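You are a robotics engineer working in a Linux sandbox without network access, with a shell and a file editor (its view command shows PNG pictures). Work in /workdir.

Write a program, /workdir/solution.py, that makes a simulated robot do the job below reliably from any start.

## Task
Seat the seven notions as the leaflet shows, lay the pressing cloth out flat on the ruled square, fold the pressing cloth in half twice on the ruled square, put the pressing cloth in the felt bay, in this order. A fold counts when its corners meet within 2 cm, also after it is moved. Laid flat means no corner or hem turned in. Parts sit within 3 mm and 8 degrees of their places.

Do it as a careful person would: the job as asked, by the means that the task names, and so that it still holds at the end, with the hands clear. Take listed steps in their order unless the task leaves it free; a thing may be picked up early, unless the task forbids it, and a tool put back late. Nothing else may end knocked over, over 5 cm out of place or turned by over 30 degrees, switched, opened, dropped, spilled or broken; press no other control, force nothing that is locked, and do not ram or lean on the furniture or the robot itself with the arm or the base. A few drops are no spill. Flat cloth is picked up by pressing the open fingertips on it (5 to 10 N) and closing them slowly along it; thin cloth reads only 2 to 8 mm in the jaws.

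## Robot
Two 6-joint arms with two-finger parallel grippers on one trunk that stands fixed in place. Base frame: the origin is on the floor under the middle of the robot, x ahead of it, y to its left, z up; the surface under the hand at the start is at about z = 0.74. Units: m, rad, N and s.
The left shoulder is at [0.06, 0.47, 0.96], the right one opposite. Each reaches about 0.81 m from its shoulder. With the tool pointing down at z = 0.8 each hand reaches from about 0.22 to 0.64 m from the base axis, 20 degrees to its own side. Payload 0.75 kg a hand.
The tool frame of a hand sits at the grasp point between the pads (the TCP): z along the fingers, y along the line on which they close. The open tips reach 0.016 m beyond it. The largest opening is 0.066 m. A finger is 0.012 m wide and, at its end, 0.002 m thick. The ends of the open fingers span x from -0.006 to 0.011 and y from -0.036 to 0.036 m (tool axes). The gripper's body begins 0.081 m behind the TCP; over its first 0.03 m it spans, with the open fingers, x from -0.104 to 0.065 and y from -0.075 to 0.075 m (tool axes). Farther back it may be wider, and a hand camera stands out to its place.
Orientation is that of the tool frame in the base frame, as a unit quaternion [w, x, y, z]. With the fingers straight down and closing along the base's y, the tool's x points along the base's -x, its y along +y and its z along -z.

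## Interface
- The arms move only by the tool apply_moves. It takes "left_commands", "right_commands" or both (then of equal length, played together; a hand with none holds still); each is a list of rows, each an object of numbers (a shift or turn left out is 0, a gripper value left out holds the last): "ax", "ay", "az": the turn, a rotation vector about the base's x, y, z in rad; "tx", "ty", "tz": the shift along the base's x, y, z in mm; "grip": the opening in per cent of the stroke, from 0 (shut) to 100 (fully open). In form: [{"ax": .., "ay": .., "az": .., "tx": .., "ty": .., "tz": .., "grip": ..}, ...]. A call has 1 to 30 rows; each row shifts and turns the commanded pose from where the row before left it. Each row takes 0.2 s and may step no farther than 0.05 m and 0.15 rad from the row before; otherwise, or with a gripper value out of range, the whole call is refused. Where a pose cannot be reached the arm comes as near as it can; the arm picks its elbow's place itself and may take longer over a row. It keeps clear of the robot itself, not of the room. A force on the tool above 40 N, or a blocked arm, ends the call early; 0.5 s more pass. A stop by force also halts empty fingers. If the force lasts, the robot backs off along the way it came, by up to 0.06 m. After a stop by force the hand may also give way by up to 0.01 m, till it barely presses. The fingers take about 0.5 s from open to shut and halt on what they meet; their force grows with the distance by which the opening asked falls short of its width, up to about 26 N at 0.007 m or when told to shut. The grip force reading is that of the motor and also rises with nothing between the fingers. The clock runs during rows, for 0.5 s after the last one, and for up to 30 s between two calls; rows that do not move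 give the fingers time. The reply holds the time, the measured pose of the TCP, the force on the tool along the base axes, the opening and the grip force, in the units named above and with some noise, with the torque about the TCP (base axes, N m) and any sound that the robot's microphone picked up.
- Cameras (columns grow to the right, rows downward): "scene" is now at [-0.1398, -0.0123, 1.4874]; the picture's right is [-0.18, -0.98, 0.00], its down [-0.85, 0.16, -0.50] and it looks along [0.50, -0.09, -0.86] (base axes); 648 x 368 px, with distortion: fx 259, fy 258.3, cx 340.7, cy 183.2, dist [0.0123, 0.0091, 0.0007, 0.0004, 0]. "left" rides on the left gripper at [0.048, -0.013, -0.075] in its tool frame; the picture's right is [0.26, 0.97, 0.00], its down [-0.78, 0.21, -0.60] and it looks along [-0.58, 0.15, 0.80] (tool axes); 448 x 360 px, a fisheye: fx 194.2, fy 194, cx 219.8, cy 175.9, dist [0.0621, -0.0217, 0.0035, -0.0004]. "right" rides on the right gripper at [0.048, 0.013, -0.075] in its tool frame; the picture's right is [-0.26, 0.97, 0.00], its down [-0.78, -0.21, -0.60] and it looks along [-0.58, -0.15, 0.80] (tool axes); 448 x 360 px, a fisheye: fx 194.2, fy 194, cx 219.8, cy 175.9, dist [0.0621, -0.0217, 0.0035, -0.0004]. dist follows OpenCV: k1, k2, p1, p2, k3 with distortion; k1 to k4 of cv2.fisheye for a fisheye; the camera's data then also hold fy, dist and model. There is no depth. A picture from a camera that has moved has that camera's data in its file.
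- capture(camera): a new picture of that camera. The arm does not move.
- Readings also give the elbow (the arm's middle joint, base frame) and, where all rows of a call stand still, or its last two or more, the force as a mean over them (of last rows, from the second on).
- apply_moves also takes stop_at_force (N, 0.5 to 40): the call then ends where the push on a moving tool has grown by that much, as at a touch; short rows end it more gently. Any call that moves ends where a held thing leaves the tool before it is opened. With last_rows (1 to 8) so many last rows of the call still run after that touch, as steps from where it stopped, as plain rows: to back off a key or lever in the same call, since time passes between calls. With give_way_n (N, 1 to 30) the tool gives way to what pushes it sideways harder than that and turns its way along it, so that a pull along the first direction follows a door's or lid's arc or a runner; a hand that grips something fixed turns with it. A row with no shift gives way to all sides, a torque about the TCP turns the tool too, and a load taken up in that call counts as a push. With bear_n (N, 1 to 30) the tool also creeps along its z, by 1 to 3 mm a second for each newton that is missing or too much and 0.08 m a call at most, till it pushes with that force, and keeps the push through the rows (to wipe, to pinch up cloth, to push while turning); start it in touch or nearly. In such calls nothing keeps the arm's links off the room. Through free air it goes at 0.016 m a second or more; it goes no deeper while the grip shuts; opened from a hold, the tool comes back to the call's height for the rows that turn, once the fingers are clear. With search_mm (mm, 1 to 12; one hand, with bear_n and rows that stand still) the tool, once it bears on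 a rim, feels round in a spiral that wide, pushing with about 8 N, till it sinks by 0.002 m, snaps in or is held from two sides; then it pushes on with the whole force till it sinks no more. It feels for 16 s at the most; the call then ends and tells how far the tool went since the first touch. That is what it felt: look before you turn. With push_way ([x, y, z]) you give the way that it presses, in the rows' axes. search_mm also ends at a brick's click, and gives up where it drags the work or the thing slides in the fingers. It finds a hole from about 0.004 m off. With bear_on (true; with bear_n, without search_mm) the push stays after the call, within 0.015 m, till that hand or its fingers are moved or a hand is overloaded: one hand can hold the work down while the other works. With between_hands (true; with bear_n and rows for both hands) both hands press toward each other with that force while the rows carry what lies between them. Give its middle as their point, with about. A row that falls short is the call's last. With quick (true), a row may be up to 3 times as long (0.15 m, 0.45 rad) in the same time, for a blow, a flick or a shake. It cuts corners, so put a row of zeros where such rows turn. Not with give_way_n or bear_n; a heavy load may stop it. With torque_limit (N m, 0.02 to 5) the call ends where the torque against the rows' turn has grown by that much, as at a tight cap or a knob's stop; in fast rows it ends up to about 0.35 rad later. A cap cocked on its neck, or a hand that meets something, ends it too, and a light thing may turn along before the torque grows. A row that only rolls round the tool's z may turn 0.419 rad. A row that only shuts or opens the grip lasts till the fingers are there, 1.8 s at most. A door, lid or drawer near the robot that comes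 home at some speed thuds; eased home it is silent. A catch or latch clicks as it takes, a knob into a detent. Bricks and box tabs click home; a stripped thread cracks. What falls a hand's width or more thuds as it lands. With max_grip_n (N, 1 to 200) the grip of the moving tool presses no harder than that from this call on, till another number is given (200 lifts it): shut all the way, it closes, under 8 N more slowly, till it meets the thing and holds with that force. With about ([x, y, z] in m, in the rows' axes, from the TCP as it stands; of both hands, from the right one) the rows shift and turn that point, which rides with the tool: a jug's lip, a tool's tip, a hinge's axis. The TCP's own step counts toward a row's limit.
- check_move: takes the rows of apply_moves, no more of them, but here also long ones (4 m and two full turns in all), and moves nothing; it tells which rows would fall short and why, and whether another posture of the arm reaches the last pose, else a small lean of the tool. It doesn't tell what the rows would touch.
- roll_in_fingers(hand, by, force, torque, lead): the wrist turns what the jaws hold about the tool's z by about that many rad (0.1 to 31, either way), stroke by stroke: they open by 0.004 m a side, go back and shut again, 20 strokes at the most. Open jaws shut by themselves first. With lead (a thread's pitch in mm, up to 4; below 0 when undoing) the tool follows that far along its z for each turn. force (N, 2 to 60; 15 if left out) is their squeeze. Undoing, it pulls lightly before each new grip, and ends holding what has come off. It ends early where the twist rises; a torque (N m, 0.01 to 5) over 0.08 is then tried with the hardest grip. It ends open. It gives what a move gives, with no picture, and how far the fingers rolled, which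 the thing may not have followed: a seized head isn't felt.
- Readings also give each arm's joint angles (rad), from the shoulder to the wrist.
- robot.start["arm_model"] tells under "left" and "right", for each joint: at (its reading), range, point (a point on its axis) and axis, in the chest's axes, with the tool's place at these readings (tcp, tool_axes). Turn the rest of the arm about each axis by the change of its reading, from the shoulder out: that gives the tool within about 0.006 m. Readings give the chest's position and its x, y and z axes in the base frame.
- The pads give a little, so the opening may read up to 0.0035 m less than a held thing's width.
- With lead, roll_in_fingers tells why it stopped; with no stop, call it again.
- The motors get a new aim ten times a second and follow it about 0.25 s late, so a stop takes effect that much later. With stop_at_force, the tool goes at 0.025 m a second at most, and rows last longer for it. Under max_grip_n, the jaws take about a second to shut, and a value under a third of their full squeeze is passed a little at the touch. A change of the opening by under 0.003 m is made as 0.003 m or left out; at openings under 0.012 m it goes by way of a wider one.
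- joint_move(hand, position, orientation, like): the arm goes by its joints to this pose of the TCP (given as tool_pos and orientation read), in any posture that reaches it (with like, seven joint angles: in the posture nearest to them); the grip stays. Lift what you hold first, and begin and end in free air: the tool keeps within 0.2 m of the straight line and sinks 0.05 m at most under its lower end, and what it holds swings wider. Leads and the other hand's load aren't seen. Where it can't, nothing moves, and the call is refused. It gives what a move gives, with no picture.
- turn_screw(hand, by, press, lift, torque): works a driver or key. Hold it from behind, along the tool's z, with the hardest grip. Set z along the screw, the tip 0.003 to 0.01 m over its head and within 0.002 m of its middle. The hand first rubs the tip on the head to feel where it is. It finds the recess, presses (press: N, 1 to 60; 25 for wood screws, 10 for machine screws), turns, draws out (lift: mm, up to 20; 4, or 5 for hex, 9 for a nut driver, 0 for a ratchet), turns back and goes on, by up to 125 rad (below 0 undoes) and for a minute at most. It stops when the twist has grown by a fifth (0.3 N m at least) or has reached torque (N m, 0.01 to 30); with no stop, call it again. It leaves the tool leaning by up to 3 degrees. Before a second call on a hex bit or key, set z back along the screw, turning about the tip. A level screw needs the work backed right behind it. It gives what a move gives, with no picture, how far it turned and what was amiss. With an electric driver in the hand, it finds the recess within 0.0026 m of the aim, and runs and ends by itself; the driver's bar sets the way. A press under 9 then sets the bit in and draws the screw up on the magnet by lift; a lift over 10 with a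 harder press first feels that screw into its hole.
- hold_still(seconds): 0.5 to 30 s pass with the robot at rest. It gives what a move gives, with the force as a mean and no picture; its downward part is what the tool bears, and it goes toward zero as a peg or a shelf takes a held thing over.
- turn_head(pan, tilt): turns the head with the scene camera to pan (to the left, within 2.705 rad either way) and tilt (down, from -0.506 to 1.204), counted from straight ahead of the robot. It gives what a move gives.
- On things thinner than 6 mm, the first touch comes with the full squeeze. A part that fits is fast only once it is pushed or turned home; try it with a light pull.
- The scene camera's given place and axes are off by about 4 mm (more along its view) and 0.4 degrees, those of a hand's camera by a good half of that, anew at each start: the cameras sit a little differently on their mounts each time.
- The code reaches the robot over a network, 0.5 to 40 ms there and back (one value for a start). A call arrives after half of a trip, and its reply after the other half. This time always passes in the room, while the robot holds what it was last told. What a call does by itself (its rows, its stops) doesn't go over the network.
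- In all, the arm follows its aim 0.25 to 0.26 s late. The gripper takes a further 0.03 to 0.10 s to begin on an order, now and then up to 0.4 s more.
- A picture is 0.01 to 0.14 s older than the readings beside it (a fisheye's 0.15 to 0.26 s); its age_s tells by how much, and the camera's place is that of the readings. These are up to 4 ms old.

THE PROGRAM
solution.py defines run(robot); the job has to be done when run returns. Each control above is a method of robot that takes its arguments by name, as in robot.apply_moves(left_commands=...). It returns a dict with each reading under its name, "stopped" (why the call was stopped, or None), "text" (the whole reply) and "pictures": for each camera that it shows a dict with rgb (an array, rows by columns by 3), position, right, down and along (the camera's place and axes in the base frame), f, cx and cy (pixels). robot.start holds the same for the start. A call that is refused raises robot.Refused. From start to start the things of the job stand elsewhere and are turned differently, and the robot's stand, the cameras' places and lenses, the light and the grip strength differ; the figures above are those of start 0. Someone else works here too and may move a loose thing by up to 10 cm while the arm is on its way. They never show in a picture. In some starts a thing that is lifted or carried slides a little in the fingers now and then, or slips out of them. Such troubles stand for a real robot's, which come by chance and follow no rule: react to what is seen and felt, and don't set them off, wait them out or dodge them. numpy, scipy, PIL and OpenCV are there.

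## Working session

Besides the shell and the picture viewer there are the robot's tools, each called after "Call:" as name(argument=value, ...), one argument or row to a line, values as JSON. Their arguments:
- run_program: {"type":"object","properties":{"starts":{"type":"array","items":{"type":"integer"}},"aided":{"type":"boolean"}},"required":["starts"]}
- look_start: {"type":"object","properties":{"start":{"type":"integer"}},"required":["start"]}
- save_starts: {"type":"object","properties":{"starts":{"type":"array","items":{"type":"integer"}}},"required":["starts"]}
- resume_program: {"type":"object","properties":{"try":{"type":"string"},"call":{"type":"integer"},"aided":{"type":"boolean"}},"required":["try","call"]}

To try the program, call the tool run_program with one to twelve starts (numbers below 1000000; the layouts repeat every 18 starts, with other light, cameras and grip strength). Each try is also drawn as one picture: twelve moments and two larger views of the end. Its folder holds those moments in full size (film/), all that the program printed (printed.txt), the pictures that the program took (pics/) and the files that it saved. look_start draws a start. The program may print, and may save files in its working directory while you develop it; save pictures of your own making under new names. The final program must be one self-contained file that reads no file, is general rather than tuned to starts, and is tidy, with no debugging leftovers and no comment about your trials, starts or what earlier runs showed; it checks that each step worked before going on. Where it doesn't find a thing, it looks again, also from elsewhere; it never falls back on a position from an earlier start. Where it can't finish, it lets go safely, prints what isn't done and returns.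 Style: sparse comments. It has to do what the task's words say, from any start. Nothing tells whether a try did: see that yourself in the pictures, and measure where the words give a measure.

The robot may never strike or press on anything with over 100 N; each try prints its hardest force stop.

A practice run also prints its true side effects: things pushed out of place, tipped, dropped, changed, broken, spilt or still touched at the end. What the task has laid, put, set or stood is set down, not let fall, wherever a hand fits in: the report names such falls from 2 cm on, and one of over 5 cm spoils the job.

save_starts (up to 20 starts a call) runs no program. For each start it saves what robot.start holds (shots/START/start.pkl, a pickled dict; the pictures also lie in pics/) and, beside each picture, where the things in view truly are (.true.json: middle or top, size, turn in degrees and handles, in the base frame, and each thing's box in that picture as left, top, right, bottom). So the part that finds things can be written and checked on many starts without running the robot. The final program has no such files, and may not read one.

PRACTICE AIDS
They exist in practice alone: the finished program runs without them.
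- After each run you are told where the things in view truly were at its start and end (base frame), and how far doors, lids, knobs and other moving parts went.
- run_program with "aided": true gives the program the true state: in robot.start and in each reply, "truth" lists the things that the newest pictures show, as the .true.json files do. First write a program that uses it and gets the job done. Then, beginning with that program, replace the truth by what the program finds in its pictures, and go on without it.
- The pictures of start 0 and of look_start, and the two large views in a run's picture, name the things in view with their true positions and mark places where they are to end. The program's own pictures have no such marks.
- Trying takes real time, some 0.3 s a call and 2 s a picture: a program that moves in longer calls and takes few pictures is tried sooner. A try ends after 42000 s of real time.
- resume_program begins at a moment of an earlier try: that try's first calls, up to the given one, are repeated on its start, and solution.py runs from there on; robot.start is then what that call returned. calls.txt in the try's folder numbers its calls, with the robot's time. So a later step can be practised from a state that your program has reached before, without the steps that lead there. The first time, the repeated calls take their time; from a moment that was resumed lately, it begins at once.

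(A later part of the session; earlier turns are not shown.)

View /workdir/view/s1015.png

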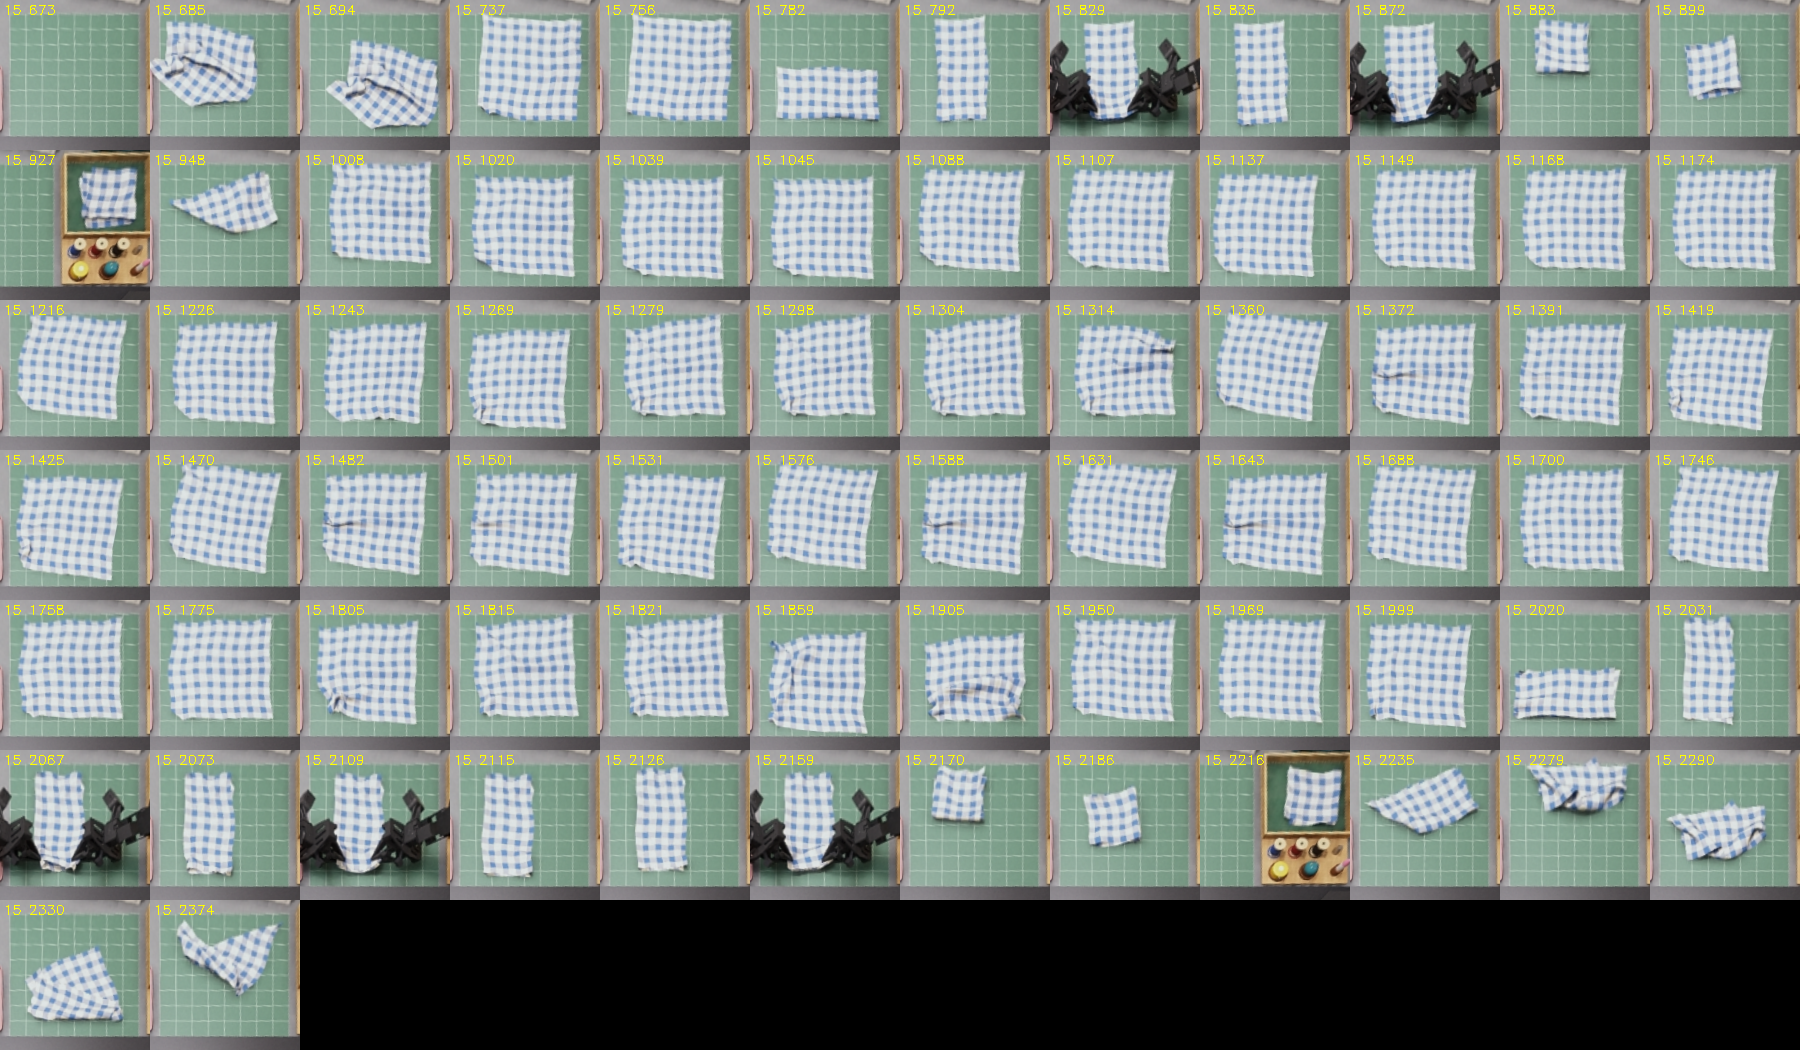

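View /workdir/view/s1012.png

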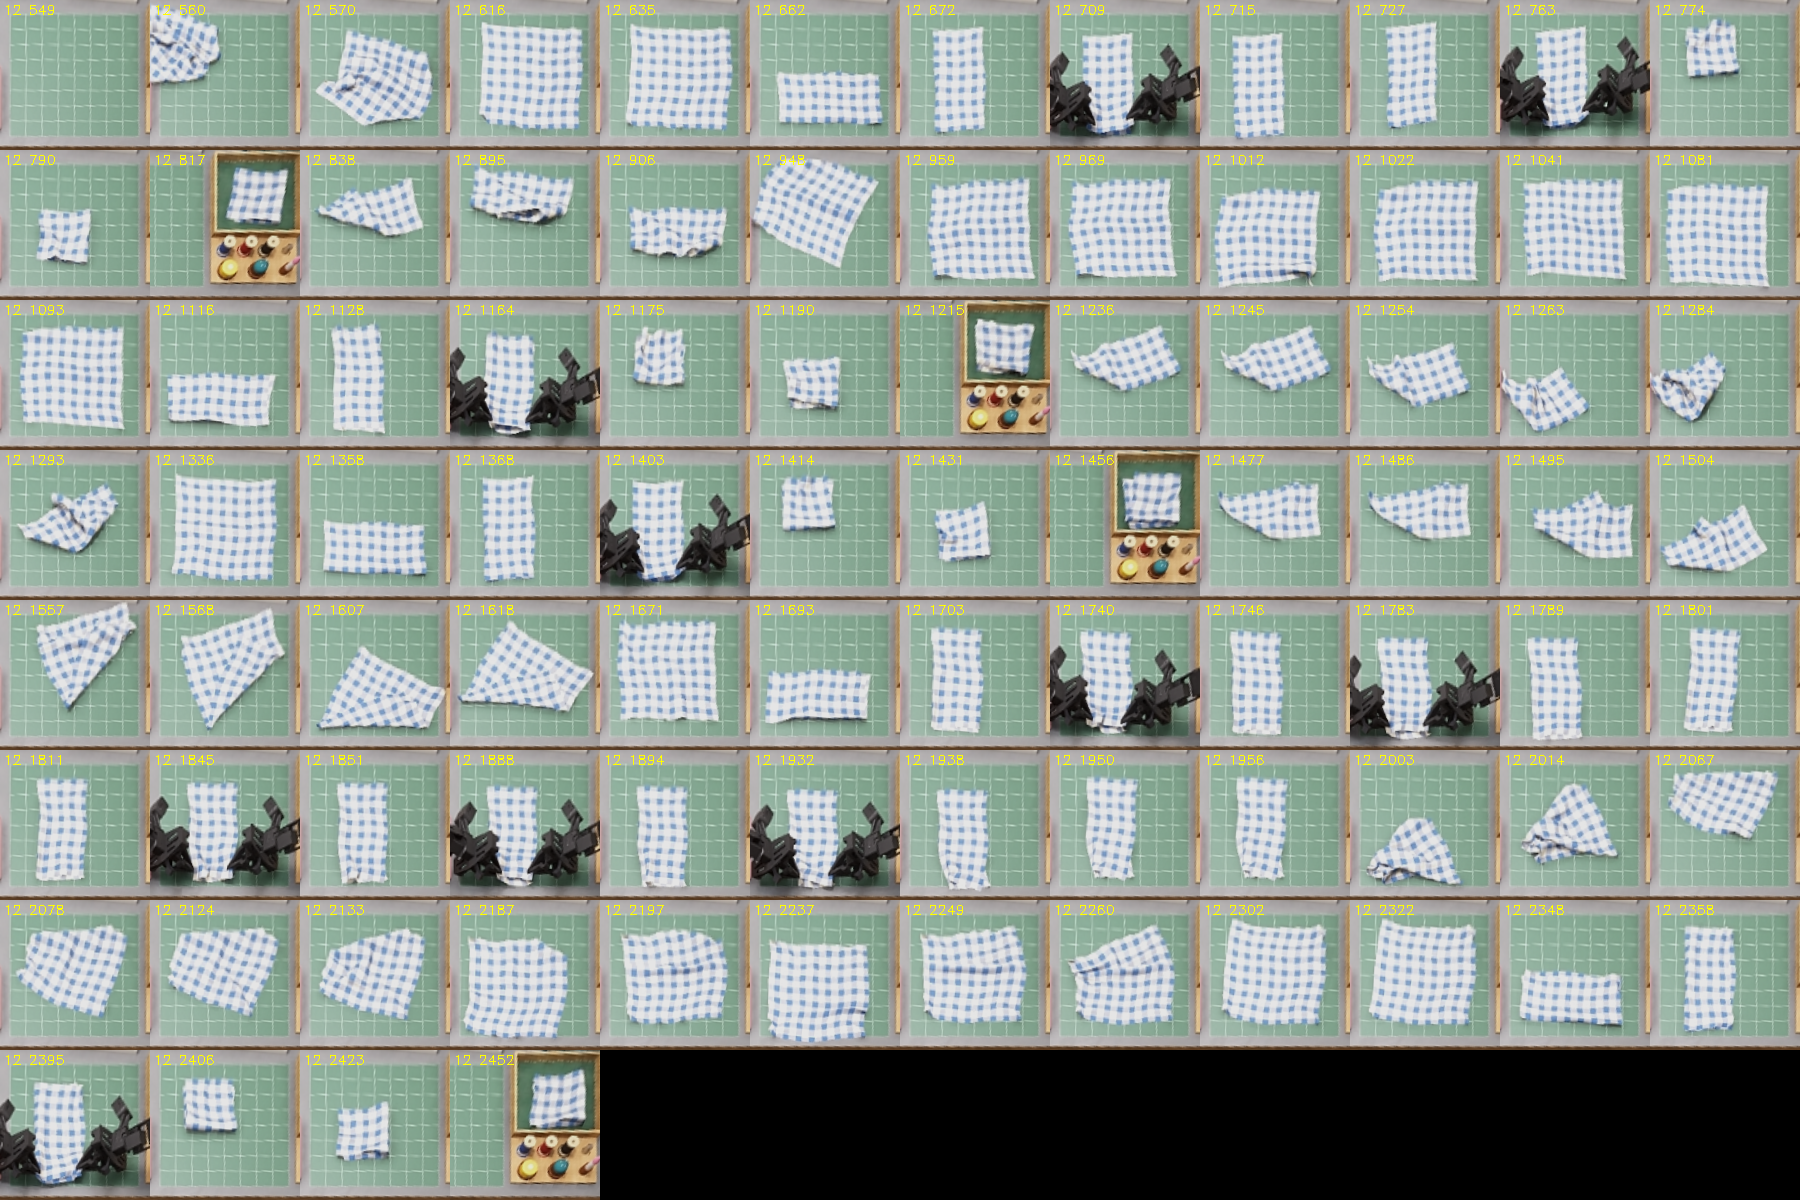

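View /workdir/view/s1017.png

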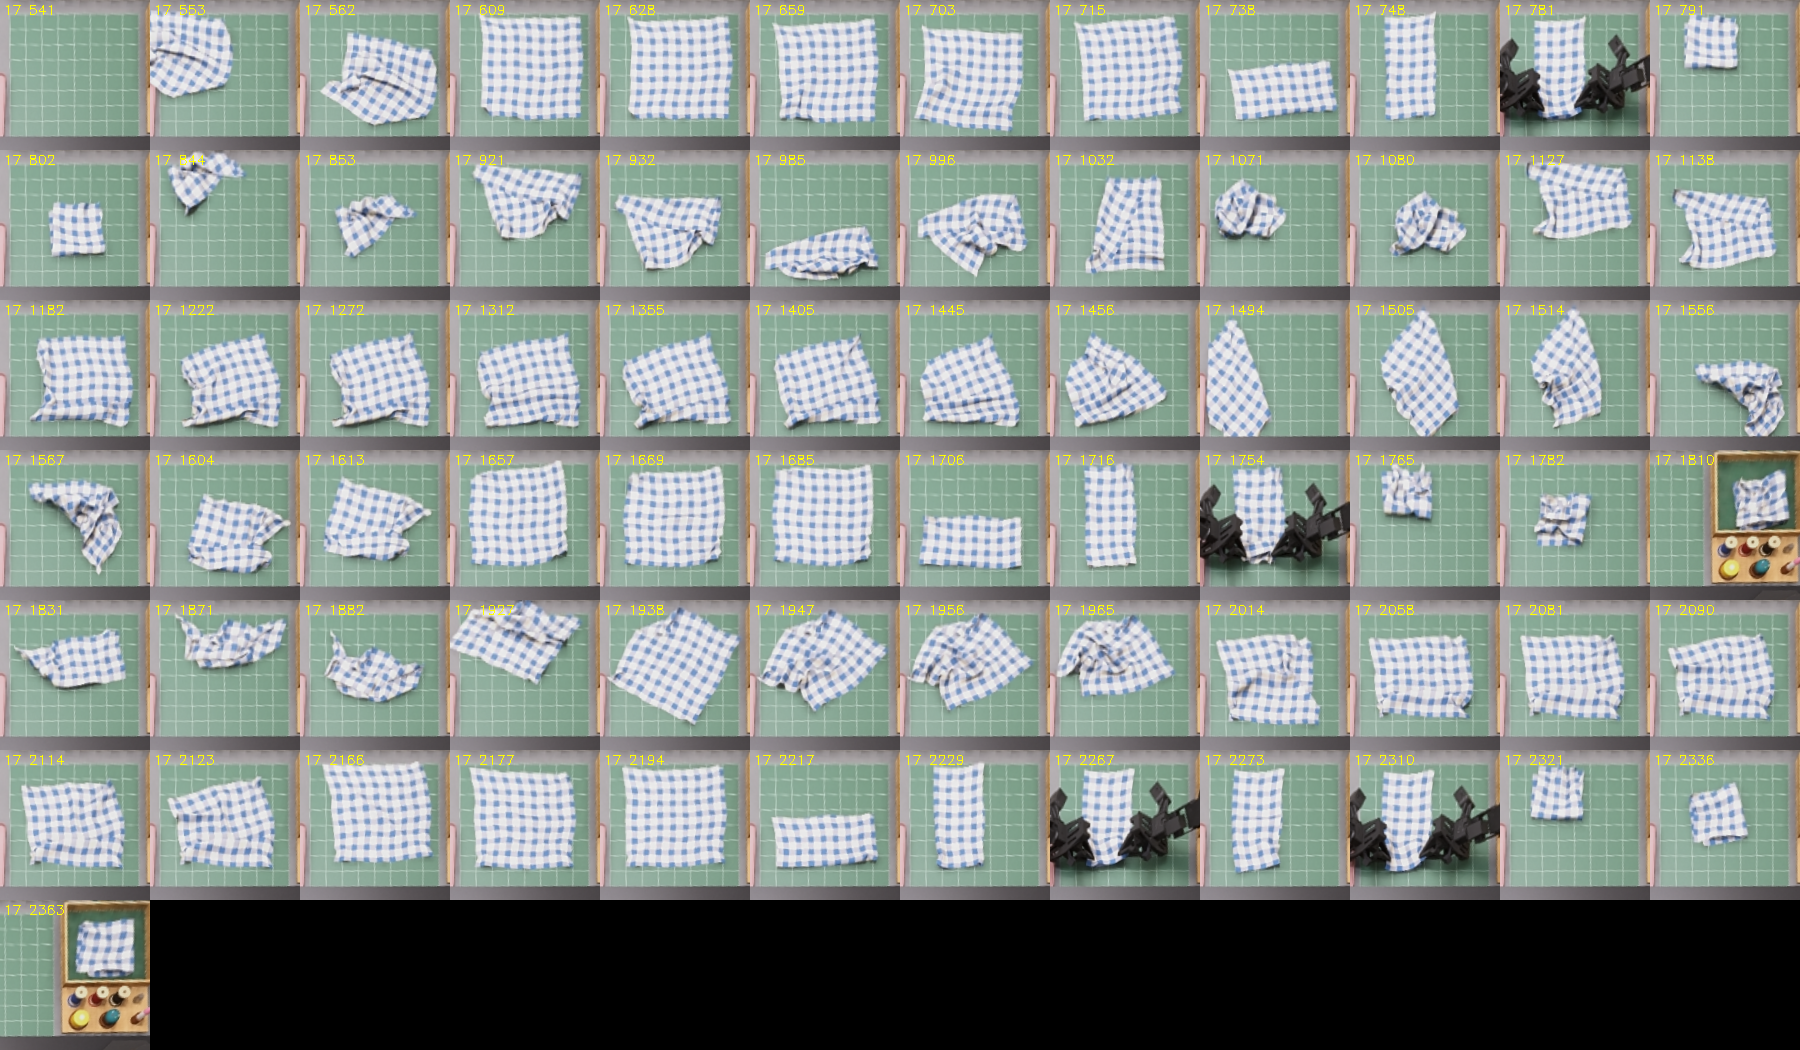

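```bash
cd /workdir && cat nv2.py; ls runs/234_start1017/pics | awk -F_ '$1>=800 && $1<=846' | grep png | tr '\n' ' '; sed -n 775,830p runs/234_start1017/calls.txt | cut -c1-170; python3 nv2.py 234_start1017:800-846 4; cp view/a.png view/b1017.png
```

```text
from cv import *
ims=[]
for r in sys.argv[1].split(','):
    r,k=r.split(':'); a,b=map(int,k.split('-'))
    for n,f in pics(r):
        if a<=n<=b and 'scene' not in f:
            ims.append(label(cv2.resize(loadpic(f)['rgb'],(224,180),interpolation=cv2.INTER_AREA).astype(np.float32),f'{r[-2:]} {n} {f.split("_")[-1][0]}'))
show('a',montage(ims,int(sys.argv[2]),1.0))
802_scene.png 805_left.png 818_right.png 822_right.png 844_scene.png 775 1294.3 s hold_still
776 1301.9 s apply_moves
777 1303.8 s apply_moves
778 1308.5 s apply_moves
779 1310.2 s apply_moves
780 1315.9 s apply_moves
781 1317.4 s hold_still
782 1324.1 s apply_moves
783 1326.3 s apply_moves
784 1331.8 s apply_moves
785 1334.2 s apply_moves
786 1335.2 s apply_moves
787 1341.6 s apply_moves
788 1342.7 s hold_still
789 1342.7 s capture
790 1348.0 s apply_moves
791 1348.9 s apply_moves
792 1349.7 s apply_moves
793 1351.4 s apply_moves
794 1354.4 s apply_moves
795 1356.3 s apply_moves
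796 1360.5 s apply_moves
797 1361.6 s hold_still
798 1361.6 s capture
799 1365.8 s apply_moves
800 1366.9 s hold_still
801 1366.9 s capture
802 1369.2 s apply_moves
803 1369.9 s apply_moves
804 1370.7 s apply_moves
805 1372.2 s apply_moves
806 1373.3 s hold_still
807 1376.5 s apply_moves
808 1378.4 s apply_moves
809 1380.8 s apply_moves
810 1381.8 s hold_still
811 1381.9 s capture
812 1384.2 s apply_moves
813 1384.9 s apply_moves
814 1385.6 s apply_moves
815 1386.4 s apply_moves
816 1387.1 s apply_moves
817 1388.7 s apply_moves
818 1389.7 s hold_still
819 1392.9 s apply_moves
820 1394.8 s apply_moves
821 1398.4 s apply_moves
822 1403.4 s apply_moves
823 1404.5 s hold_still
824 1404.5 s capture
825 1406.8 s apply_moves
826 1407.5 s apply_moves
827 1408.3 s apply_moves
828 1409.0 s apply_moves
829 1409.8 s apply_moves
830 1411.3 s apply_moves
```

```bash
cd /workdir && cat src/h_fold.py
```

```text
TWO_LAYERS = 0.0005


class Crease:
    """Pinches up both ends of the middle line, lets the halves hang together and lays them down trailing."""

    WIDTH = 0.035
    DROP = 0.138

    def __init__(self, rig, left, right):
        self.rig = rig
        self.along = unit(at_height(right - left, 0))
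        self.ahead = np.cross(UP, self.along)
        self.ends = {rig.left: at_height(left, TABLE), rig.right: at_height(right, TABLE)}
        self.finish = (rig.mat([max(0.285 - rig.mat.p[0], -0.125), 0, 0]) - (left + right) / 2) @ self.ahead
        self.start = (rig.mat([0.155, 0, 0]) - (left + right) / 2) @ self.ahead
        for least in np.arange(0.1, 0.7, 0.03):
            self.poses = {arm: self.astride(arm, least) for arm in rig.arms}
            if apart(*self.poses.values(), OPENING) > 0.02:
                break

    def astride(self, arm, least):
        inward = arm.side * self.along
        poses = [touching(self.ends[arm] + 0.016 * inward, bearing(inward), lean) for lean in np.arange(least, 0.72, 0.03)]
        return next((pose for pose in poses if arm.reaches(pose, REACH)), poses[-1])

    def at(self, x, z, back=0.0):
        poses = {}
        for arm, pose in self.poses.items():
            tip = pose([0, 0, TIP]) + self.ahead * x + UP * z - arm.side * self.along * 0.002
            yaw, lean = yaw_and_lean(pose.R)
            for more in np.arange(0, 0.5, 0.02):
                R = tool_axes(yaw, lean + (more * heading(arm.outward(tip)) + back * self.ahead)[:2])
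                poses[arm] = Pose(tip - R @ [0, 0, TIP], R)
                if arm.reaches(poses[arm]):
                    break
        return poses

    def carry(self, *stations):
        poses = [self.at(*station) for station in stations]
        return self.rig.move({arm: [station[arm] for station in poses] for arm in self.poses}, 0.012)

    def take(self):
        gather(self.rig, self.poses, self.WIDTH, 6.0)
        return self.carry((0, 0.03)) and all(map(holds_cloth, self.poses))

    def lay(self):
        rig, drop = self.rig, self.DROP
        if not self.carry((0, drop + 0.02), (self.start, drop + 0.025, 0.38)):
            return False
        rig.pause(1.0)
        path = [(0.0, drop + 0.007), (0.4, drop - 0.011), (0.55, drop - 0.027), (0.71, 0.6 * drop), (0.86, 0.33 * drop),
                (0.96, 0.018), (1.0, 0.012)]
        done = self.carry(*[(self.start + (self.finish - self.start) * t, z, np.interp(t, [0.5, 1], [0.38, 0.2])) for t, z in path])
        rig.let_go(rig.arms, 0.03, 5)
        rig.move({arm: [arm.pose.shifted(UP * z - self.ahead * 0.012) for z in (0.04, 0.1)] for arm in rig.arms}, 0.015)
        return done


def first_fold(rig, whole):
    corners = whole.sheet()
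    crease = Crease(rig, (corners[0].p + corners[3].p) / 2, (corners[1].p + corners[2].p) / 2)
    hover(rig, crease.poses)
    ends = []
    for arm, guess in crease.ends.items():
        close, inward = close_map(rig, arm), arm.side * crease.along
        cloth = close if close.view.sure and close.hem_near(guess, inward) is not None else whole
        hem = cloth.hem_near(guess, inward)
        if hem is None:
            return False
        ends.append(cloth.band_edge(hem, inward, whole.blue_side(crease.ahead)))
    crease = Crease(rig, *ends)
    rig.folded_side = -crease.ahead
    rig.top_checks = [whole.blue_side(way) @ way > 0 for way in (crease.along, -crease.ahead)]
    return crease.take() and crease.lay()


def strip_place(rig):
    return rig.mat * flat_pose(max(0.412 - rig.mat.p[0], -0.015), 0.04 + rig.cloth_y, 0, 0)


def turn_strip(rig, cloth):
    """Turns the once folded cloth a quarter turn under two fingertips, so that its fold lies on the left."""
    def moved(spot, t):
        goal = strip_place(rig)([0, min(0.6 * give, 0.025), 0])
        return centre + (goal - centre) * min(1, 1.6 * t) + turn(UP * angle * t) @ (spot - centre) * (1 + 0.02 * min(1, 4 * t))

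    corners = cloth.sheet()
    centre = middle_of(corners)
    angle = wrap(bearing(rig.mat.R[:, 0]) - bearing(corners[0].p + corners[3].p - corners[1].p - corners[2].p))
    for give in np.arange(0, 0.07, 0.005):
        spots = [at_height(corner.p + inset @ corner.hems, TABLE) for corner, inset in zip(corners, ([0.035 + give, 0.04], [0.04, 0.035]))]
        if length(rig.left.lean_to_reach(moved(spots[0], 1) + UP * TIP)) < 0.75:
            break
    rig.folded_side = rig.mat.R[:, 1]
    return draw_along(rig, {arm: [fingertip(arm, moved(spot, t), arm.outward(spot) + angle * (t - middle)) for t in np.linspace(0, 1, 28)]
                            for arm, spot, middle in zip(rig.arms, spots, (0.6, 0.2))})


def pinch_edge(rig, spots, bite, shut, lean, load, thickness):
    """Closes on hems from outside while the finger on the cloth stays put, which keeps the layers together.

    spots gives each hand its point on the hem, the direction into the cloth and its yaw. The hand tilts by the
    thickness of the layers, so that the outer finger skims the mat, and less if that finger sticks.
    """
    def at(arm, width):
        p, inward, yaw = spots[arm]
        p = at_height(p, TABLE + thickness / 2) + inward * (bite + 0.004 * (1 - width / OPENING) - width / 2)
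        tilt = turn(np.cross(inward, UP) * thickness / max(width, 0.02))
        return Pose(p - tilt @ p, tilt) * touching(p, yaw, lean)

    poses = {arm: at(arm, OPENING) for arm in spots}
    hover(rig, poses)
    for arm in spots:
        look_on_mat(rig, arm)
    if not press(rig, poses, dict.fromkeys(spots, OPENING), load):
        return False
    for _ in range(4):
        width = max(arm.width for arm in spots)
        widths = np.linspace(width, shut, int(abs(width - shut) / 0.004) + 2)[1:]
        if rig.play({arm: [at(arm, width) for width in widths] for arm in spots}, dict.fromkeys(spots, widths), load, stop_at_force=20):
            return True
        thickness -= 0.001
    return False


def look_down(rig, p, ahead, height=0.001):
    """The cloth round p as the right camera shows it from above."""
    rig.make_way(rig.right)
    spot = at_height(p, TABLE + 0.06) - ahead * np.clip(p[0] - 0.46, 0, 0.06)
    hover(rig, {rig.right: fingertip(rig.right, spot, bearing(ahead))})
    return close_map(rig, rig.right, height)


def loose_corner(rig, p, inward, height=0.001):
    """Where the corners on the strip's right side lie, seen from close by; inward runs along the strip."""
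    ahead = inward * np.sign(inward @ rig.mat.R[:, 0])
    cloth, left = look_down(rig, p, ahead, height), np.cross(UP, ahead)
    for way, along in ((left, 0.025 * inward), (inward, 0.016 * left)):
        hem = cloth.hem_near(p + along, way, 0.011)
        p = p if hem is None else hem - along
    return at_height(p, TABLE)


class SideGrip:
    """Hands that point in from their own sides and take cloth by its faces, with one finger under it."""

    LEANS = {"left": 1.0, "right": 1.08}
    SHUT_LEAN = 0.82

    def __init__(self, rig, arms, ahead):
        self.rig, self.ahead = rig, ahead
        self.inward = {arm: arm.side * np.cross(ahead, UP) for arm in arms}

    def leaning(self, arm, tip, lean, width=0.0, page=0.0, swing=0.0):
        """The pose with the lower fingertip at tip, rolled over by the angle page and swung ahead."""
        R = turn(UP * arm.side * swing) @ tool_axes(bearing(self.ahead) + arm.side * page, lean * self.inward[arm][:2])
        return Pose(tip + R[:, 1] * np.sign(R[2, 1]) * width / 2 - R @ [0, 0, TIP], R)

    def under(self, edges, depth, z):
        return {arm: self.leaning(arm, edges[arm] + depth * way + UP * z, self.LEANS[arm.name], OPENING)
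                for arm, way in self.inward.items()}

    def scoop(self, edges, entry):
        """The hands stand still as they shut, so that the lower finger lifts the layers and the upper one drags none."""
        rig = self.rig
        rig.move(self.under(edges, -0.016, 0.009), 0.02)
        rig.settle(self.under(edges, -0.01, entry[0][1] + 0.0005), 0.001)
        for depth, z in entry:
            rig.move(self.under(edges, depth, z), 0.003)
        rig.grip(dict.fromkeys(edges, 0.0), 14)
        rig.grip(dict.fromkeys(edges, 0.0))

    def give_up(self):
        self.rig.move({arm: self.leaning(arm, at_height(tip_of(arm), TABLE + 0.009), self.SHUT_LEAN) for arm in self.inward}, 0.008)
        self.rig.let_go(self.inward, 0.016, 2)
        self.rig.move({arm: [arm.pose.shifted(UP * z - way * out) for out, z in ((0.035, 0.004), (0.04, 0.07))]
                       for arm, way in self.inward.items()}, 0.008)


class Page(SideGrip):
    """Takes the near end of the strip from both sides and turns it onto the far end."""

    FROM_END = 0.021
    ENTRY = [(0.003, 0.002), (0.016, 0.002)]
    BITE = 0.057
    ARCH = 0.024
    HELD = 0.029

    def raise_end(self, near):
        """Arches the end, which then stays clear of the mat."""
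        rig = self.rig
        spots = {arm: (near[arm] + 0.014 * way, self.ahead, bearing(way)) for arm, way in self.inward.items()}
        pinch_edge(rig, spots, self.BITE, self.ARCH, 0.55, 4.0, TWO_LAYERS)
        rig.move({arm: arm.pose.shifted(UP * 0.004) for arm in rig.arms}, 0.004)
        rig.let_go(rig.arms, self.ARCH + 0.02, 2)
        lift(rig, *rig.arms)

    def take(self, near):
        edges = {arm: p + (0.014 + self.FROM_END) * self.ahead for arm, p in near.items()}
        hover(self.rig, self.under(edges, -0.02, 0))
        for arm, way in self.inward.items():
            tip = close_map(self.rig, arm).outermost(edges[arm] - self.FROM_END * self.ahead, unit(2 * self.ahead + way), 0.04)
            if tip is None:
                return False
            edges[arm] = at_height(tip - 0.003 * way, TABLE) + self.FROM_END * self.ahead
        self.scoop(edges, self.ENTRY)
        return True

    def is_held(self):
        """Whether the left hand has the fold and the right one two flat layers, neither fewer nor a bunch."""
        rig = self.rig
        leeway = 0.00025 if rig.spoilt_grips < 3 else 0.00035
        return 0.0016 < rig.left.width < 0.012 and abs(rig.right.width - 0.002) < leeway

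    def landing(self, before, near, far):
        """Draws the strip taut and gives the points at which the fingertips must land."""
        rig, ahead = self.rig, self.ahead
        pulled = {}
        for arm, way in self.inward.items():
            tip = at_height(tip_of(arm), TABLE + self.HELD) - 0.011 * way
            pulled[arm] = self.leaning(arm, tip - 0.7 * ahead * min((tip - near[arm]) @ ahead - 0.008, tip[0] - 0.27), self.SHUT_LEAN)
        rig.move(pulled, 0.004)
        rig.pause()
        after = ClothMap(rig.scene(), rig.mat, free=rig.free)
        far = {arm: far[arm] + after.shift_since(before, far[arm] + 0.03 * (way - ahead)) for arm, way in self.inward.items()}
        rig.bottom_corner = far[rig.right]
        return {arm: far[arm] + depth * self.inward[arm] - flap * ahead
                for arm, (depth, flap) in zip(rig.arms, ((0.016, self.FROM_END - 0.002), self.flap(after.view)))}

    def flap(self, view):
        """How far the side and the end of the strip will stand out from the right hand's fingertips."""
        rig, tip = self.rig, tip_of(self.rig.right)
        cloth = ClothMap(view, rig.mat, 0.001, tip[2] - TABLE)
        x, y = ((cloth.plan.points[cloth.mask] - tip) @ np.c_[self.ahead, self.inward[rig.right]]).T
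        end = min(((x < 0.004) & (np.abs(y + 0.01) < 0.01)).sum() * cloth.plan.cell ** 2 / 0.02, 0.04)
        side = -np.percentile(np.append(y[(x < 0.004) & (np.abs(y + 0.02) < 0.03)], -0.02), 2)
        return np.clip(0.0167 + 0.8 * side - 0.68 * end, 0.014, 0.027), 0.0105 + 0.62 * end

    def arc(self, arm, end, swing, roll):
        start, pages = at_height(tip_of(arm), TABLE) + 0.002 * self.inward[arm], np.linspace(0, np.pi, 50)[1:]
        return [self.leaning(arm, start + (end - start) * t + UP * (self.HELD * (1 - t) + 0.085 * np.sin(page)),
                             self.SHUT_LEAN + 0.13 * t + 0.3 * np.sin(page), 0, roll * page / np.pi, swing * t ** 2)
                for page, t in zip(pages, (1 - np.cos(pages)) / 2)]

    def turn_onto(self, ends):
        rig, paths, releases = self.rig, {}, {}
        widths = np.linspace(0, 0.016, 4)[1:]
        excess = length(ends[rig.left] - ends[rig.right]) - length(tip_of(rig.left) - tip_of(rig.right)) + 0.004
        for arm, share, height in zip(rig.arms, (0.85, 0.15), (0.018, 0.013)):
            end = ends[arm] + share * max(excess, 0) * self.inward[arm] + UP * height
            swing = next((swing for swing in np.arange(0, 0.8, 0.05)
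                          if arm.reaches(self.leaning(arm, end, 0.95, 0, np.pi, swing), REACH)), 0.8)
            q = arm.q
            for pose in self.arc(arm, end, swing, np.pi)[::4]:
                q = arm.solve(pose, q)
            roll = np.pi - max(0, abs(q[-1]) + 0.12 - arm.limits[-1, 1])
            paths[arm] = self.arc(arm, end, swing, roll)
            releases[arm] = [self.leaning(arm, end, 0.95, width, roll, swing) for width in widths]
        done = rig.play(paths) and all(map(holds_cloth, rig.arms))
        if not rig.settle({arm: path[-1] for arm, path in paths.items()}, 0.002, 2):
            rig.settle({rig.right: paths[rig.right][-1]}, 0.003, 2)
        rig.play(releases, dict.fromkeys(rig.arms, widths))
        rig.let_go(rig.arms, widths[-1], 1)
        rig.move({arm: [path[-1].shifted(shift) for shift in (0.04 * back + UP * 0.004, 0.05 * back + UP * 0.08)]
                  for arm, path in releases.items() for back in [-unit(at_height(arm.pose.R[:, 2], 0))]}, 0.008)
        rig.play({arm: [arm.true(arm.q * [1, 1, 1, 1, 1, 1 - t]) for t in np.linspace(0, 0.8, 18)] for arm in rig.arms})
        return done


def second_fold(rig, cloth):
    for _ in range(2):
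        if square_up(rig, cloth, strip_place(rig), [(-0.105, 0.04), (0.105, -0.02)], 0.02, 0.06):
            cloth = survey(rig)
            if not lies_as(cloth, TURNED_STRIP):
                return False
    corners = cloth.sheet()
    ahead = lengthwise(corners)
    page = Page(rig, rig.arms, ahead)
    far = {rig.left: at_height(corners[3].p, TABLE), rig.right: loose_corner(rig, corners[2].p, -ahead)}
    near = {rig.left: at_height(corners[0].p, TABLE), rig.right: loose_corner(rig, corners[1].p, ahead)}
    page.raise_end(near)
    if not page.take(near):
        return False
    ends = page.landing(cloth, near, far)
    if page.is_held():
        rig.folded_side, rig.spoilt_grips = -ahead, 0
        return page.turn_onto(ends)
    rig.spoilt_grips += 1
    page.give_up()
    return False


def slide_folded(rig, start, end, angle=0.0):
    """Slides folded cloth under the right hand's open fingers and then turns it."""
    def at(p, yaw):
        poses = [touching(at_height(p, TABLE + 0.002), yaw, lean) for lean in np.arange(0, 0.75, 0.01)]
        return next((pose for pose in poses if arm.reaches(pose, REACH - 0.008)), poses[-1])

    arm = rig.right
    yaw, end = arm.outward(start), at_height(end, TABLE + 0.002)
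    path = [at(p, yaw) for p in np.linspace(start, end, int(length(end - start) / 0.007) + 2)]
    path += [touching(end, yaw + angle * t, 0) for t in np.linspace(0, 1, int(abs(angle) / 0.08) + 1)[1:]]
    hover(rig, {arm: path[0]})
    done = press(rig, {arm: path[0]}, {arm: OPENING}) and rig.play({arm: path}, loads=6.0)
    lift(rig, arm)
    return done
```

View /workdir/view/b1017.png

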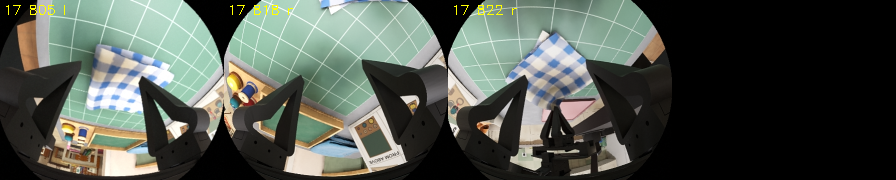

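```bash
cd /workdir && sed -n 74,245p src/d_cloth_sight.py; cat > q1.py <<'E'
from cv import *
for run,ns in (('234_start1017',[748,791,802,1765,2321]),('234_start1012',[774,1175,1414,2406]),('234_start1015',[883,2170])):
    rig=rig_of(run); P=dict(pics(run,'scene'))
    for n in ns:
        c=ClothMap(scene_of(rig,P[n]),rig.mat); s=c.sheet()
        print(run,n,round(c.area/CLOTH**2*4,3),None if s is None else (np.round(sides_of(s),3), np.round([rig.mat.local(k.p)[0] for k in s],3)),round(getattr(c,'enclosed',0),3),lies_as(c,QUARTER),lies_as(c,QUARTER,2))
print(MAT,CLOTH)
E
python3 q1.py; python3 nv2.py 234_start1012:818-821,234_start1012:1216-1219,234_start1012:1457-1460,234_start1012:2453-2456,234_start1015:928-931,234_start1015:2217-2220,234_start1017:1811-1814,234_start1017:2364-2367 4
```

```text
class ClothMap:
    """The cloth on a green mat of this size, seen from above; free is the span of y that the trays leave uncovered."""

    def __init__(self, view, mat, cell=0.0015, height=0.001, free=(-1, 1), size=MAT):
        self.view, self.mat = view, mat
        self.plan = plan = Plan(mat.p[0] + np.array([-0.24, 0.24]), mat.p[1] + np.array([-0.25, 0.25]), cell, TABLE + height)
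        rgb = plan.draw(view, blur(view.rgb, 0.5))
        green, blue = tints(rgb)
        level = rgb.mean(-1)
        local = mat.local(plan.points)
        self.on_mat = (np.abs(local[..., :2]) < size / 2 - 0.003).all(-1) & (free[0] < local[..., 1]) & (local[..., 1] < free[1])
        bare = self.on_mat & (green > 0.11) & (level > 50)
        bright, tint = (np.median(level[bare]), np.median(green[bare])) if bare.sum() > 100 else (150, 0.16)
        self.dazzled = bright > 205
        self.seen = cv2.erode((level > np.where(blue > 0.35, 0.22, 0.42) * bright).astype(np.uint8), disc(2)) > 0
        unruled = cv2.morphologyEx(np.where(self.seen, green, 0).astype(np.float32), cv2.MORPH_CLOSE, disc(2))
        self.cover = np.clip((0.75 - unruled / tint) / 0.55, 0, 1)
        self.blue = np.clip(blue * self.cover, -0.1, 1).astype(np.float32)
        checks = (self.blue > 0.25) & self.seen & (self.cover > 0.5)
        beyond = cv2.dilate(checks.astype(np.uint8), disc(int(0.02 / cell))) > 0
        mask = np.where(self.on_mat, self.cover > 0.5, beyond) & self.seen
        mask &= self.on_mat | (cv2.morphologyEx(mask.astype(np.uint8), cv2.MORPH_OPEN, disc(int(0.012 / cell))) > 0)
        count, parts = cv2.connectedComponents(cv2.morphologyEx(mask.astype(np.uint8), cv2.MORPH_OPEN, disc(2)))
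        votes = np.bincount(parts[checks & self.on_mat], minlength=count) * (np.arange(count) > 0)
        self.mask = ndimage.binary_fill_holes((votes > 0.15 * votes.max())[parts])
        self.area = self.mask.sum() * cell ** 2
        self.layers = np.dstack([self.cover, self.blue, self.seen, self.seen & self.on_mat]).astype(np.float32)
        rim = self.mask & ~ndimage.binary_erosion(self.mask)
        self.rim = plan.points[rim & ndimage.binary_erosion(self.seen & self.on_mat, iterations=2)]
        self.enclosed = len(self.rim) / max(rim.sum(), 1)

    def sheet(self):
        """The four corners of spread or folded cloth: near left, near right, far right, far left."""
        if self.area < 0.012:
            return None
        box = cv2.boxPoints(cv2.minAreaRect((1e3 * self.plan.points[self.mask][:, :2]).astype(np.float32))) / 1e3
        box = np.c_[box, np.full(4, self.plan.z)]
        box = box[np.argsort([(bearing(self.mat.R.T @ (p - box.mean(0))) - np.pi / 2) % (2 * np.pi) for p in box])]
        guesses = [Corner(p, unit([box[(i + 1) % 4] - p, box[i - 1] - p]), misfit=np.inf) for i, p in enumerate(box)]
        return [self.square_corner(guess) or self.measured(guess) or guess for guess in guesses]

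    def dent(self, corners):
        """How far the outline strays inside the straight sides between these corners."""
        sides = np.float32([1e3 * corner.p[:2] for corner in corners])
        return max(cv2.pointPolygonTest(sides, tuple(1e3 * p[:2]), True) for p in self.rim) / 1e3

    def square_corner(self, guess, start=0.035):
        """Where the hems near a guessed corner would meet, and the tip that the cloth has there."""
        p, hems = guess.p, unit(guess.hems)
        for band in (0.04, 0.02, 0.012):
            along = np.linalg.solve(hems[:, :2].T, (self.rim - p)[:, :2].T)
            lines = []
            for u, v in (along, along[::-1]):
                near = (u > start) & (u < start + 0.08) & (np.abs(v) < band) & (v < u - 0.01)
                if near.sum() < 8 or np.ptp(u[near]) < 0.02:
                    return None
                slope = np.cov(u[near], v[near])[0, 1] / (np.var(u[near]) + 0.007 ** 2)
                lines.append((slope, v[near].mean() - slope * u[near].mean()))
            (a, b), (c, d) = lines
            p = p + np.linalg.solve([[1, -c], [-a, 1]], [d, b]) @ hems
            hems = unit(np.array([[1, a], [c, 1]]) @ hems)
        return self.measured(Corner(p, hems)) if hems[0] @ hems[1] > -0.37 else None

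    def measured(self, corner):
        """The corner with the outline's outermost point near it and the area that the cloth leaves bare there."""
        near = self.rim[length(self.rim - corner.p) < 0.07]
        if len(near) < 6:
            return None
        depth = near @ corner.inward
        u, v = np.linalg.solve(corner.hems[:, :2].T, (self.plan.points[self.seen & ~self.mask] - corner.p)[:, :2].T)
        corner.tip = near[depth < depth.min() + 0.002].mean(0)
        corner.missing = ((u > 0) & (v > 0) & (u + v < 0.09)).sum() * self.plan.cell ** 2
        return corner

    def outermost(self, p, inward, within):
        near = self.plan.points[self.mask & self.on_mat & (length(self.plan.points - p) < within)]
        return near[near @ inward < (near @ inward).min() + 0.0015].mean(0) if len(near) > 50 else None

    def hem_near(self, p, inward, within=0.02):
        """The point of the outline that lies inward or outward of p."""
        u, v = ((self.rim - p) @ np.c_[np.cross(UP, inward), inward]).T
        near = (np.abs(u) < within) & (np.abs(v) < 0.03)
        return at_height(p + inward * np.median(v[near]), TABLE) if near.sum() > 10 else None

    def shift_since(self, earlier, p):
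        """How far the cloth that lay round p on the earlier map has moved."""
        centre = self.plan.index(p)
        patch, field = (np.dstack([cv2.getRectSubPix(np.float32(layer * cloth.mask), (size, size), tuple(map(float, centre)))
                                   for layer in (cloth.cover, cloth.blue)]) for cloth, size in ((earlier, 55), (self, 99)))
        best = cv2.minMaxLoc(cv2.matchTemplate(field, patch, cv2.TM_SQDIFF))[2]
        return self.plan.point(centre + best - 22) - self.plan.point(centre)

    def blue_side(self, way):
        """This direction or its opposite, whichever leads to the hem that begins with a blue band."""
        border = self.mask & ~ndimage.binary_erosion(self.mask, disc(int(0.012 / self.plan.cell)))
        u = (self.plan.points[border] - self.plan.points[self.mask].mean(0)) @ way
        return way * np.sign(self.blue[border][u > 0.11].mean() - self.blue[border][u < -0.11].mean())

    def band_edge(self, p, inward, blue_side):
        """The nearest point along the hem at which a blue band ends toward the blue side, as one does in its middle."""
        along = np.cross(UP, inward) * np.sign(np.cross(UP, inward) @ blue_side)
        u, v = lattice(np.arange(-CHECK, CHECK, 0.001), np.arange(0.002, 0.002 + CHECK, 0.002)).T
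        _, blue, seen, _ = sample(self.layers, self.plan.index(p + np.outer(u, along) + np.outer(v, inward))).T
        waves = np.array([np.ones_like(u)] + [f(2 * np.pi * t / CHECK) for t in (u, v) for f in (np.cos, np.sin)])
        _, a, b, _, _ = np.linalg.lstsq((waves * seen).T, blue * seen, rcond=None)[0]
        return p + along * wrap(np.arctan2(b, a) * CHECK / (2 * np.pi) + BAND / 2, CHECK) * (np.hypot(a, b) > 0.04)

    def corners(self, near=None, within=np.inf):
        """The outline's points, those first that look most like the cloth's own corners."""
        found = []
        reach = int(0.02 / self.plan.cell)
        for outline in cv2.findContours(self.mask.astype(np.uint8), cv2.RETR_EXTERNAL, cv2.CHAIN_APPROX_NONE)[0]:
            points = self.plan.point(outline[:, 0])
            a, b = (unit(unit(np.roll(points, k, 0) - points) + unit(np.roll(points, 2 * k, 0) - points)) for k in (reach, -reach))
            sharp = ndimage.gaussian_filter1d((a * b).sum(1), 2, mode="wrap")
            inside = sample(self.mask.astype(np.float32), self.plan.index(points + 0.008 * unit(a + b))) > 0.5
            for i in np.flatnonzero((sharp == ndimage.maximum_filter1d(sharp, reach, mode="wrap")) & (sharp > -0.75) & inside):
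                if near is None or length(points[i] - near) < within:
                    found.append(self.match(points[i], unit(a[i] + b[i])))
                    found[-1].misfit += max(0.0, -0.3 - sharp[i])
        return sorted(found, key=lambda c: c.misfit + (0 if near is None else length(c.p - near)))

    def match(self, p, inward):
        """Fits the gingham's corner patterns to the outline's point p and keeps the best."""
        u, v = np.meshgrid(*[np.arange(-0.009, 0.056, 0.003)] * 2)
        weight = np.exp(-(np.maximum(u, 0) ** 2 + np.maximum(v, 0) ** 2) / (2 * 0.035 ** 2))
        soft = np.clip(1.0 * length(p - self.view.pose.p) / self.view.focal[0], 0.002, 0.004)
        wedge = soft_step(u, soft) * soft_step(v, soft)
        inner = weight * soft_step(u - 0.002, 0.001) * soft_step(v - 0.002, 0.001)
        angles = bearing(inward) + np.array([np.pi / 4, -np.pi / 4])

        def frame(x):
            return p - 0.002 * inward + np.r_[x[:2] * 0.005, 0], heading(angles + 0.15 * x[2:4]) * (1 + 0.07 * x[4:, None])

        def misses(x, pattern):
            origin, hems = frame(x)
            cover, blue, seen, known = np.moveaxis(sample(self.layers, self.plan.index(
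                origin + u[..., None] * hems[0] + v[..., None] * hems[1])), -1, 0)
            w = inner * seen + 1e-6
            blue, pattern = (z - np.average(z, weights=w) for z in (blue, pattern))
            blue, pattern = (z / np.sqrt((w * z * z).sum() + 1e-4) for z in (blue, pattern))
            outline = np.where(known > 0.5, cover - wedge, 0.25) * np.sqrt(weight / weight.sum()) * 5
            return np.r_[outline.ravel(), (1.3 * np.sqrt(w) * (blue - pattern)).ravel(), 0.1 * x]

        best = Corner(*frame(np.zeros(6)), misfit=UNMATCHED)
        for blue in itertools.product((0, 1), repeat=2):
            pattern = gingham(u, v, blue, soft)
            x, cost = descend(lambda x: misses(x, pattern), np.zeros(6))
            if cost < best.misfit:
                best = Corner(*frame(x), blue, cost)
        return best

    def top_corner(self, guess):
        """The corner of the top layer, found by its checks, with the bounds of all layers and a corner that shows beneath."""
        tip = self.outermost(guess.p, guess.inward, 0.06)
        if tip is None:
            return None
        near = self.plan.points[self.mask & self.on_mat & (length(self.plan.points - tip) < 0.033)] - tip
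        outer = tip + np.percentile(near @ guess.hems.T, 0.5, axis=0) @ guess.hems
        patch, insets = lattice(*[np.arange(0, 0.045, 0.003)] * 2), lattice(*[np.arange(-0.0045, 0.028, 0.0015)] * 2) @ guess.hems
        pattern, best = gingham(*(patch + 0.0015).T, guess.blue, 0.002), None
        for angle in np.linspace(-0.28, 0.28, 9):
            blue = sample(self.blue, self.plan.index(outer + insets[:, None] + patch @ guess.hems @ turn(UP * angle)))
            misfits = 1 - unit(blue - blue.mean(1, keepdims=True) + 1e-6) @ unit(pattern - pattern.mean())
            if best is None or misfits.min() < best.misfit:
                best = Corner(outer + insets[misfits.argmin()], guess.hems, guess.blue, misfits.min())
        u, v = ((self.plan.points[self.mask & self.on_mat] - best.p) @ guess.hems.T).T
        best.tip, best.from_fold = outer, np.percentile(u[v < 0.03], 99.5)
        best.beneath = self.outermost(tip, unit(guess.inward + unit(best.p - outer + 1e-6)), 0.06)
        return best
234_start1017 748 2.011 (array([0.149, 0.295, 0.153, 0.318]), array([-0.139, -0.115,  0.18 ,  0.179])) 0.845 False False
234_start1017 791 1.124 (array([0.155, 0.172, 0.16 , 0.176]), array([0.018, 0.022, 0.193, 0.194])) 0.803 False True
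234_start1017 802 1.064 (array([0.156, 0.147, 0.154, 0.158]), array([-0.095, -0.082,  0.065,  0.062])) 1.0 True True
234_start1017 1765 0.884 (array([0.145, 0.13 , 0.155, 0.145]), array([0.038, 0.02 , 0.149, 0.183])) 0.836 True True
234_start1017 2321 1.089 (array([0.154, 0.177, 0.156, 0.177]), array([0.017, 0.014, 0.191, 0.194])) 0.829 True True
234_start1012 774 0.98 (array([0.147, 0.183, 0.155, 0.164]), array([-0.008,  0.005,  0.187,  0.156])) 0.928 True True
234_start1012 1175 1.012 (array([0.144, 0.165, 0.149, 0.151]), array([-0.025, -0.034,  0.13 ,  0.126])) 1.0 True True
234_start1012 1414 1.024 (array([0.148, 0.149, 0.147, 0.159]), array([-0.021, -0.006,  0.143,  0.137])) 0.971 True True
234_start1012 2406 1.03 (array([0.148, 0.155, 0.152, 0.154]), array([-0.019, -0.019,  0.136,  0.135])) 0.963 True True
234_start1015 883 1.057 (array([0.155, 0.139, 0.155, 0.163]), array([0.003, 0.009, 0.149, 0.166])) 1.0 True True
234_start1015 2170 1.008 (array([0.149, 0.144, 0.147, 0.151]), array([0.017, 0.009, 0.153, 0.168])) 0.966 True True
[0.36 0.38] 0.3
```

```bash
cd /workdir && sed -n 79,126p src/e_tray_sight.py; cat > q2.py <<'E'
from cv import *
ims=[]
for run,ns in (('1012',[817,1215,1456,2452]),('1015',[927,2216]),('1017',[1810,2363]),('1013',[0]),('1014',[0]),('1016',[0])):
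    P=pics('234_start'+run,'right')
    for n in ns:
        m,f=next((m,f) for m,f in P if m>n) if n else P[-1]
        ims.append(label(loadpic(f)['rgb'].astype(np.float32),f'{run} {m}'))
show('a',montage(ims,4,1.0))
E
python3 q2.py; grep -ln "from_fold" *.py | tail -5
```

```text
def search_tray(view, clear):
    """The place where the wooden board and the felt bay fit the picture best."""
    plan = Plan((0.05, 0.9), (-0.85, 0.0), 0.003, TABLE + BOARD)
    r, g, b = np.moveaxis(plan.draw(view, blur(view.rgb, 0.6)), -1, 0)
    seen, level = plan.draw(view, clear), (r + g + b) / 3 + 10
    wood = (soft_step((np.minimum(r, 1.15 * g) - b) / level - 0.15, 0.05) * (r > 0.97 * g) * (1.6 * g > r) - 0.5) * seen
    felt = (soft_step((g - r) / level - 0.3, 0.05) * (g > b) - 0.5) * seen
    stencil = Plan((-0.24, 0.241), (-0.24, 0.241), plan.cell, 0)
    best = (0, None)
    for yaw in np.radians(np.arange(-30, 31, 2)):
        local = flat_pose(0, 0, yaw, 0).local(stencil.points)
        board = (np.abs(local[..., :2] - [-0.115, 0]) - [0.065, 0.125]).max(-1)
        board = np.where(board < 0, 1, -1.0 * (board < 0.03) * (local[..., 0] < -0.05))
        for centre, shape in TRAY_MARKS[:3]:
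            board[length(local[..., :2] - centre) < shape.radius] = -2
        bay = (np.abs((local - BAY)[..., :2]) - BAY_SIZE / 2).max(-1)
        bay = np.where(bay < 0, 0.3, -0.3 * (bay < 0.03))
        rating = sum(cv2.filter2D(a.astype(np.float32), -1, k.astype(np.float32), borderType=0) for a, k in ((wood, board), (felt, bay)))
        _, top, _, place = cv2.minMaxLoc(rating)
        if top > best[0]:
            best = (top, flat_pose(*plan.point(place)[:2], yaw, plan.z))
    return best[1]


def fit_tray(view, clear, tray, spans):
    """The tray's pose as this camera has it, if its seats and edges match."""
    response = edges(view, clear, True)
    curve = joined([shape.outline(tray * flat_pose(*centre, 0, 0), view.pose.p) for centre, shape in TRAY_MARKS]
                   + [(tray(TRAY_LINES[0]), TRAY_LINES[1] @ tray.R.T)])
    fit = fit_outline(view, curve, tray * flat_pose(-0.11, 0, 0, 0), response, [0.01, 0.01, 0.003, 0.01, 0.01, 0.05], spans, 0.05)
    fit.pose = fit.change * tray
    shown = (sample(clear, view.project(fit.change(curve[0]))) > 0.5).sum()
    fit.near = (np.abs(fit.miss) < 0.6 + 0.0009 * view.focal[0] / length(curve[0] - view.pose.p)).sum()
    fit.sure, fit.shown = fit.near > max(40, 0.5 * shown), shown
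    return fit


def see_tray(view, tray, hidden=()):
    """Looks for the tray where it was, then anywhere; None if it is not seen."""
    clear = in_clear(view, hidden)
    fit = None if tray is None else fit_tray(view, clear, tray, [5, 3, 2, 2])
    if fit is None or not fit.sure:
        guess = search_tray(view, clear)
        if guess is None:
            return None
        fits = [fit_tray(view, clear, guess.shifted(shift), [8, 5, 3, 2]) for shift in lattice(*[[-0.006, 0, 0.006]] * 2, [0])]
        fit = fit_tray(view, clear, max(fits, key=lambda fit: fit.near).pose, [2, 2])
    return fit.pose if fit.sure else None
solution.py
solution_234.py
```

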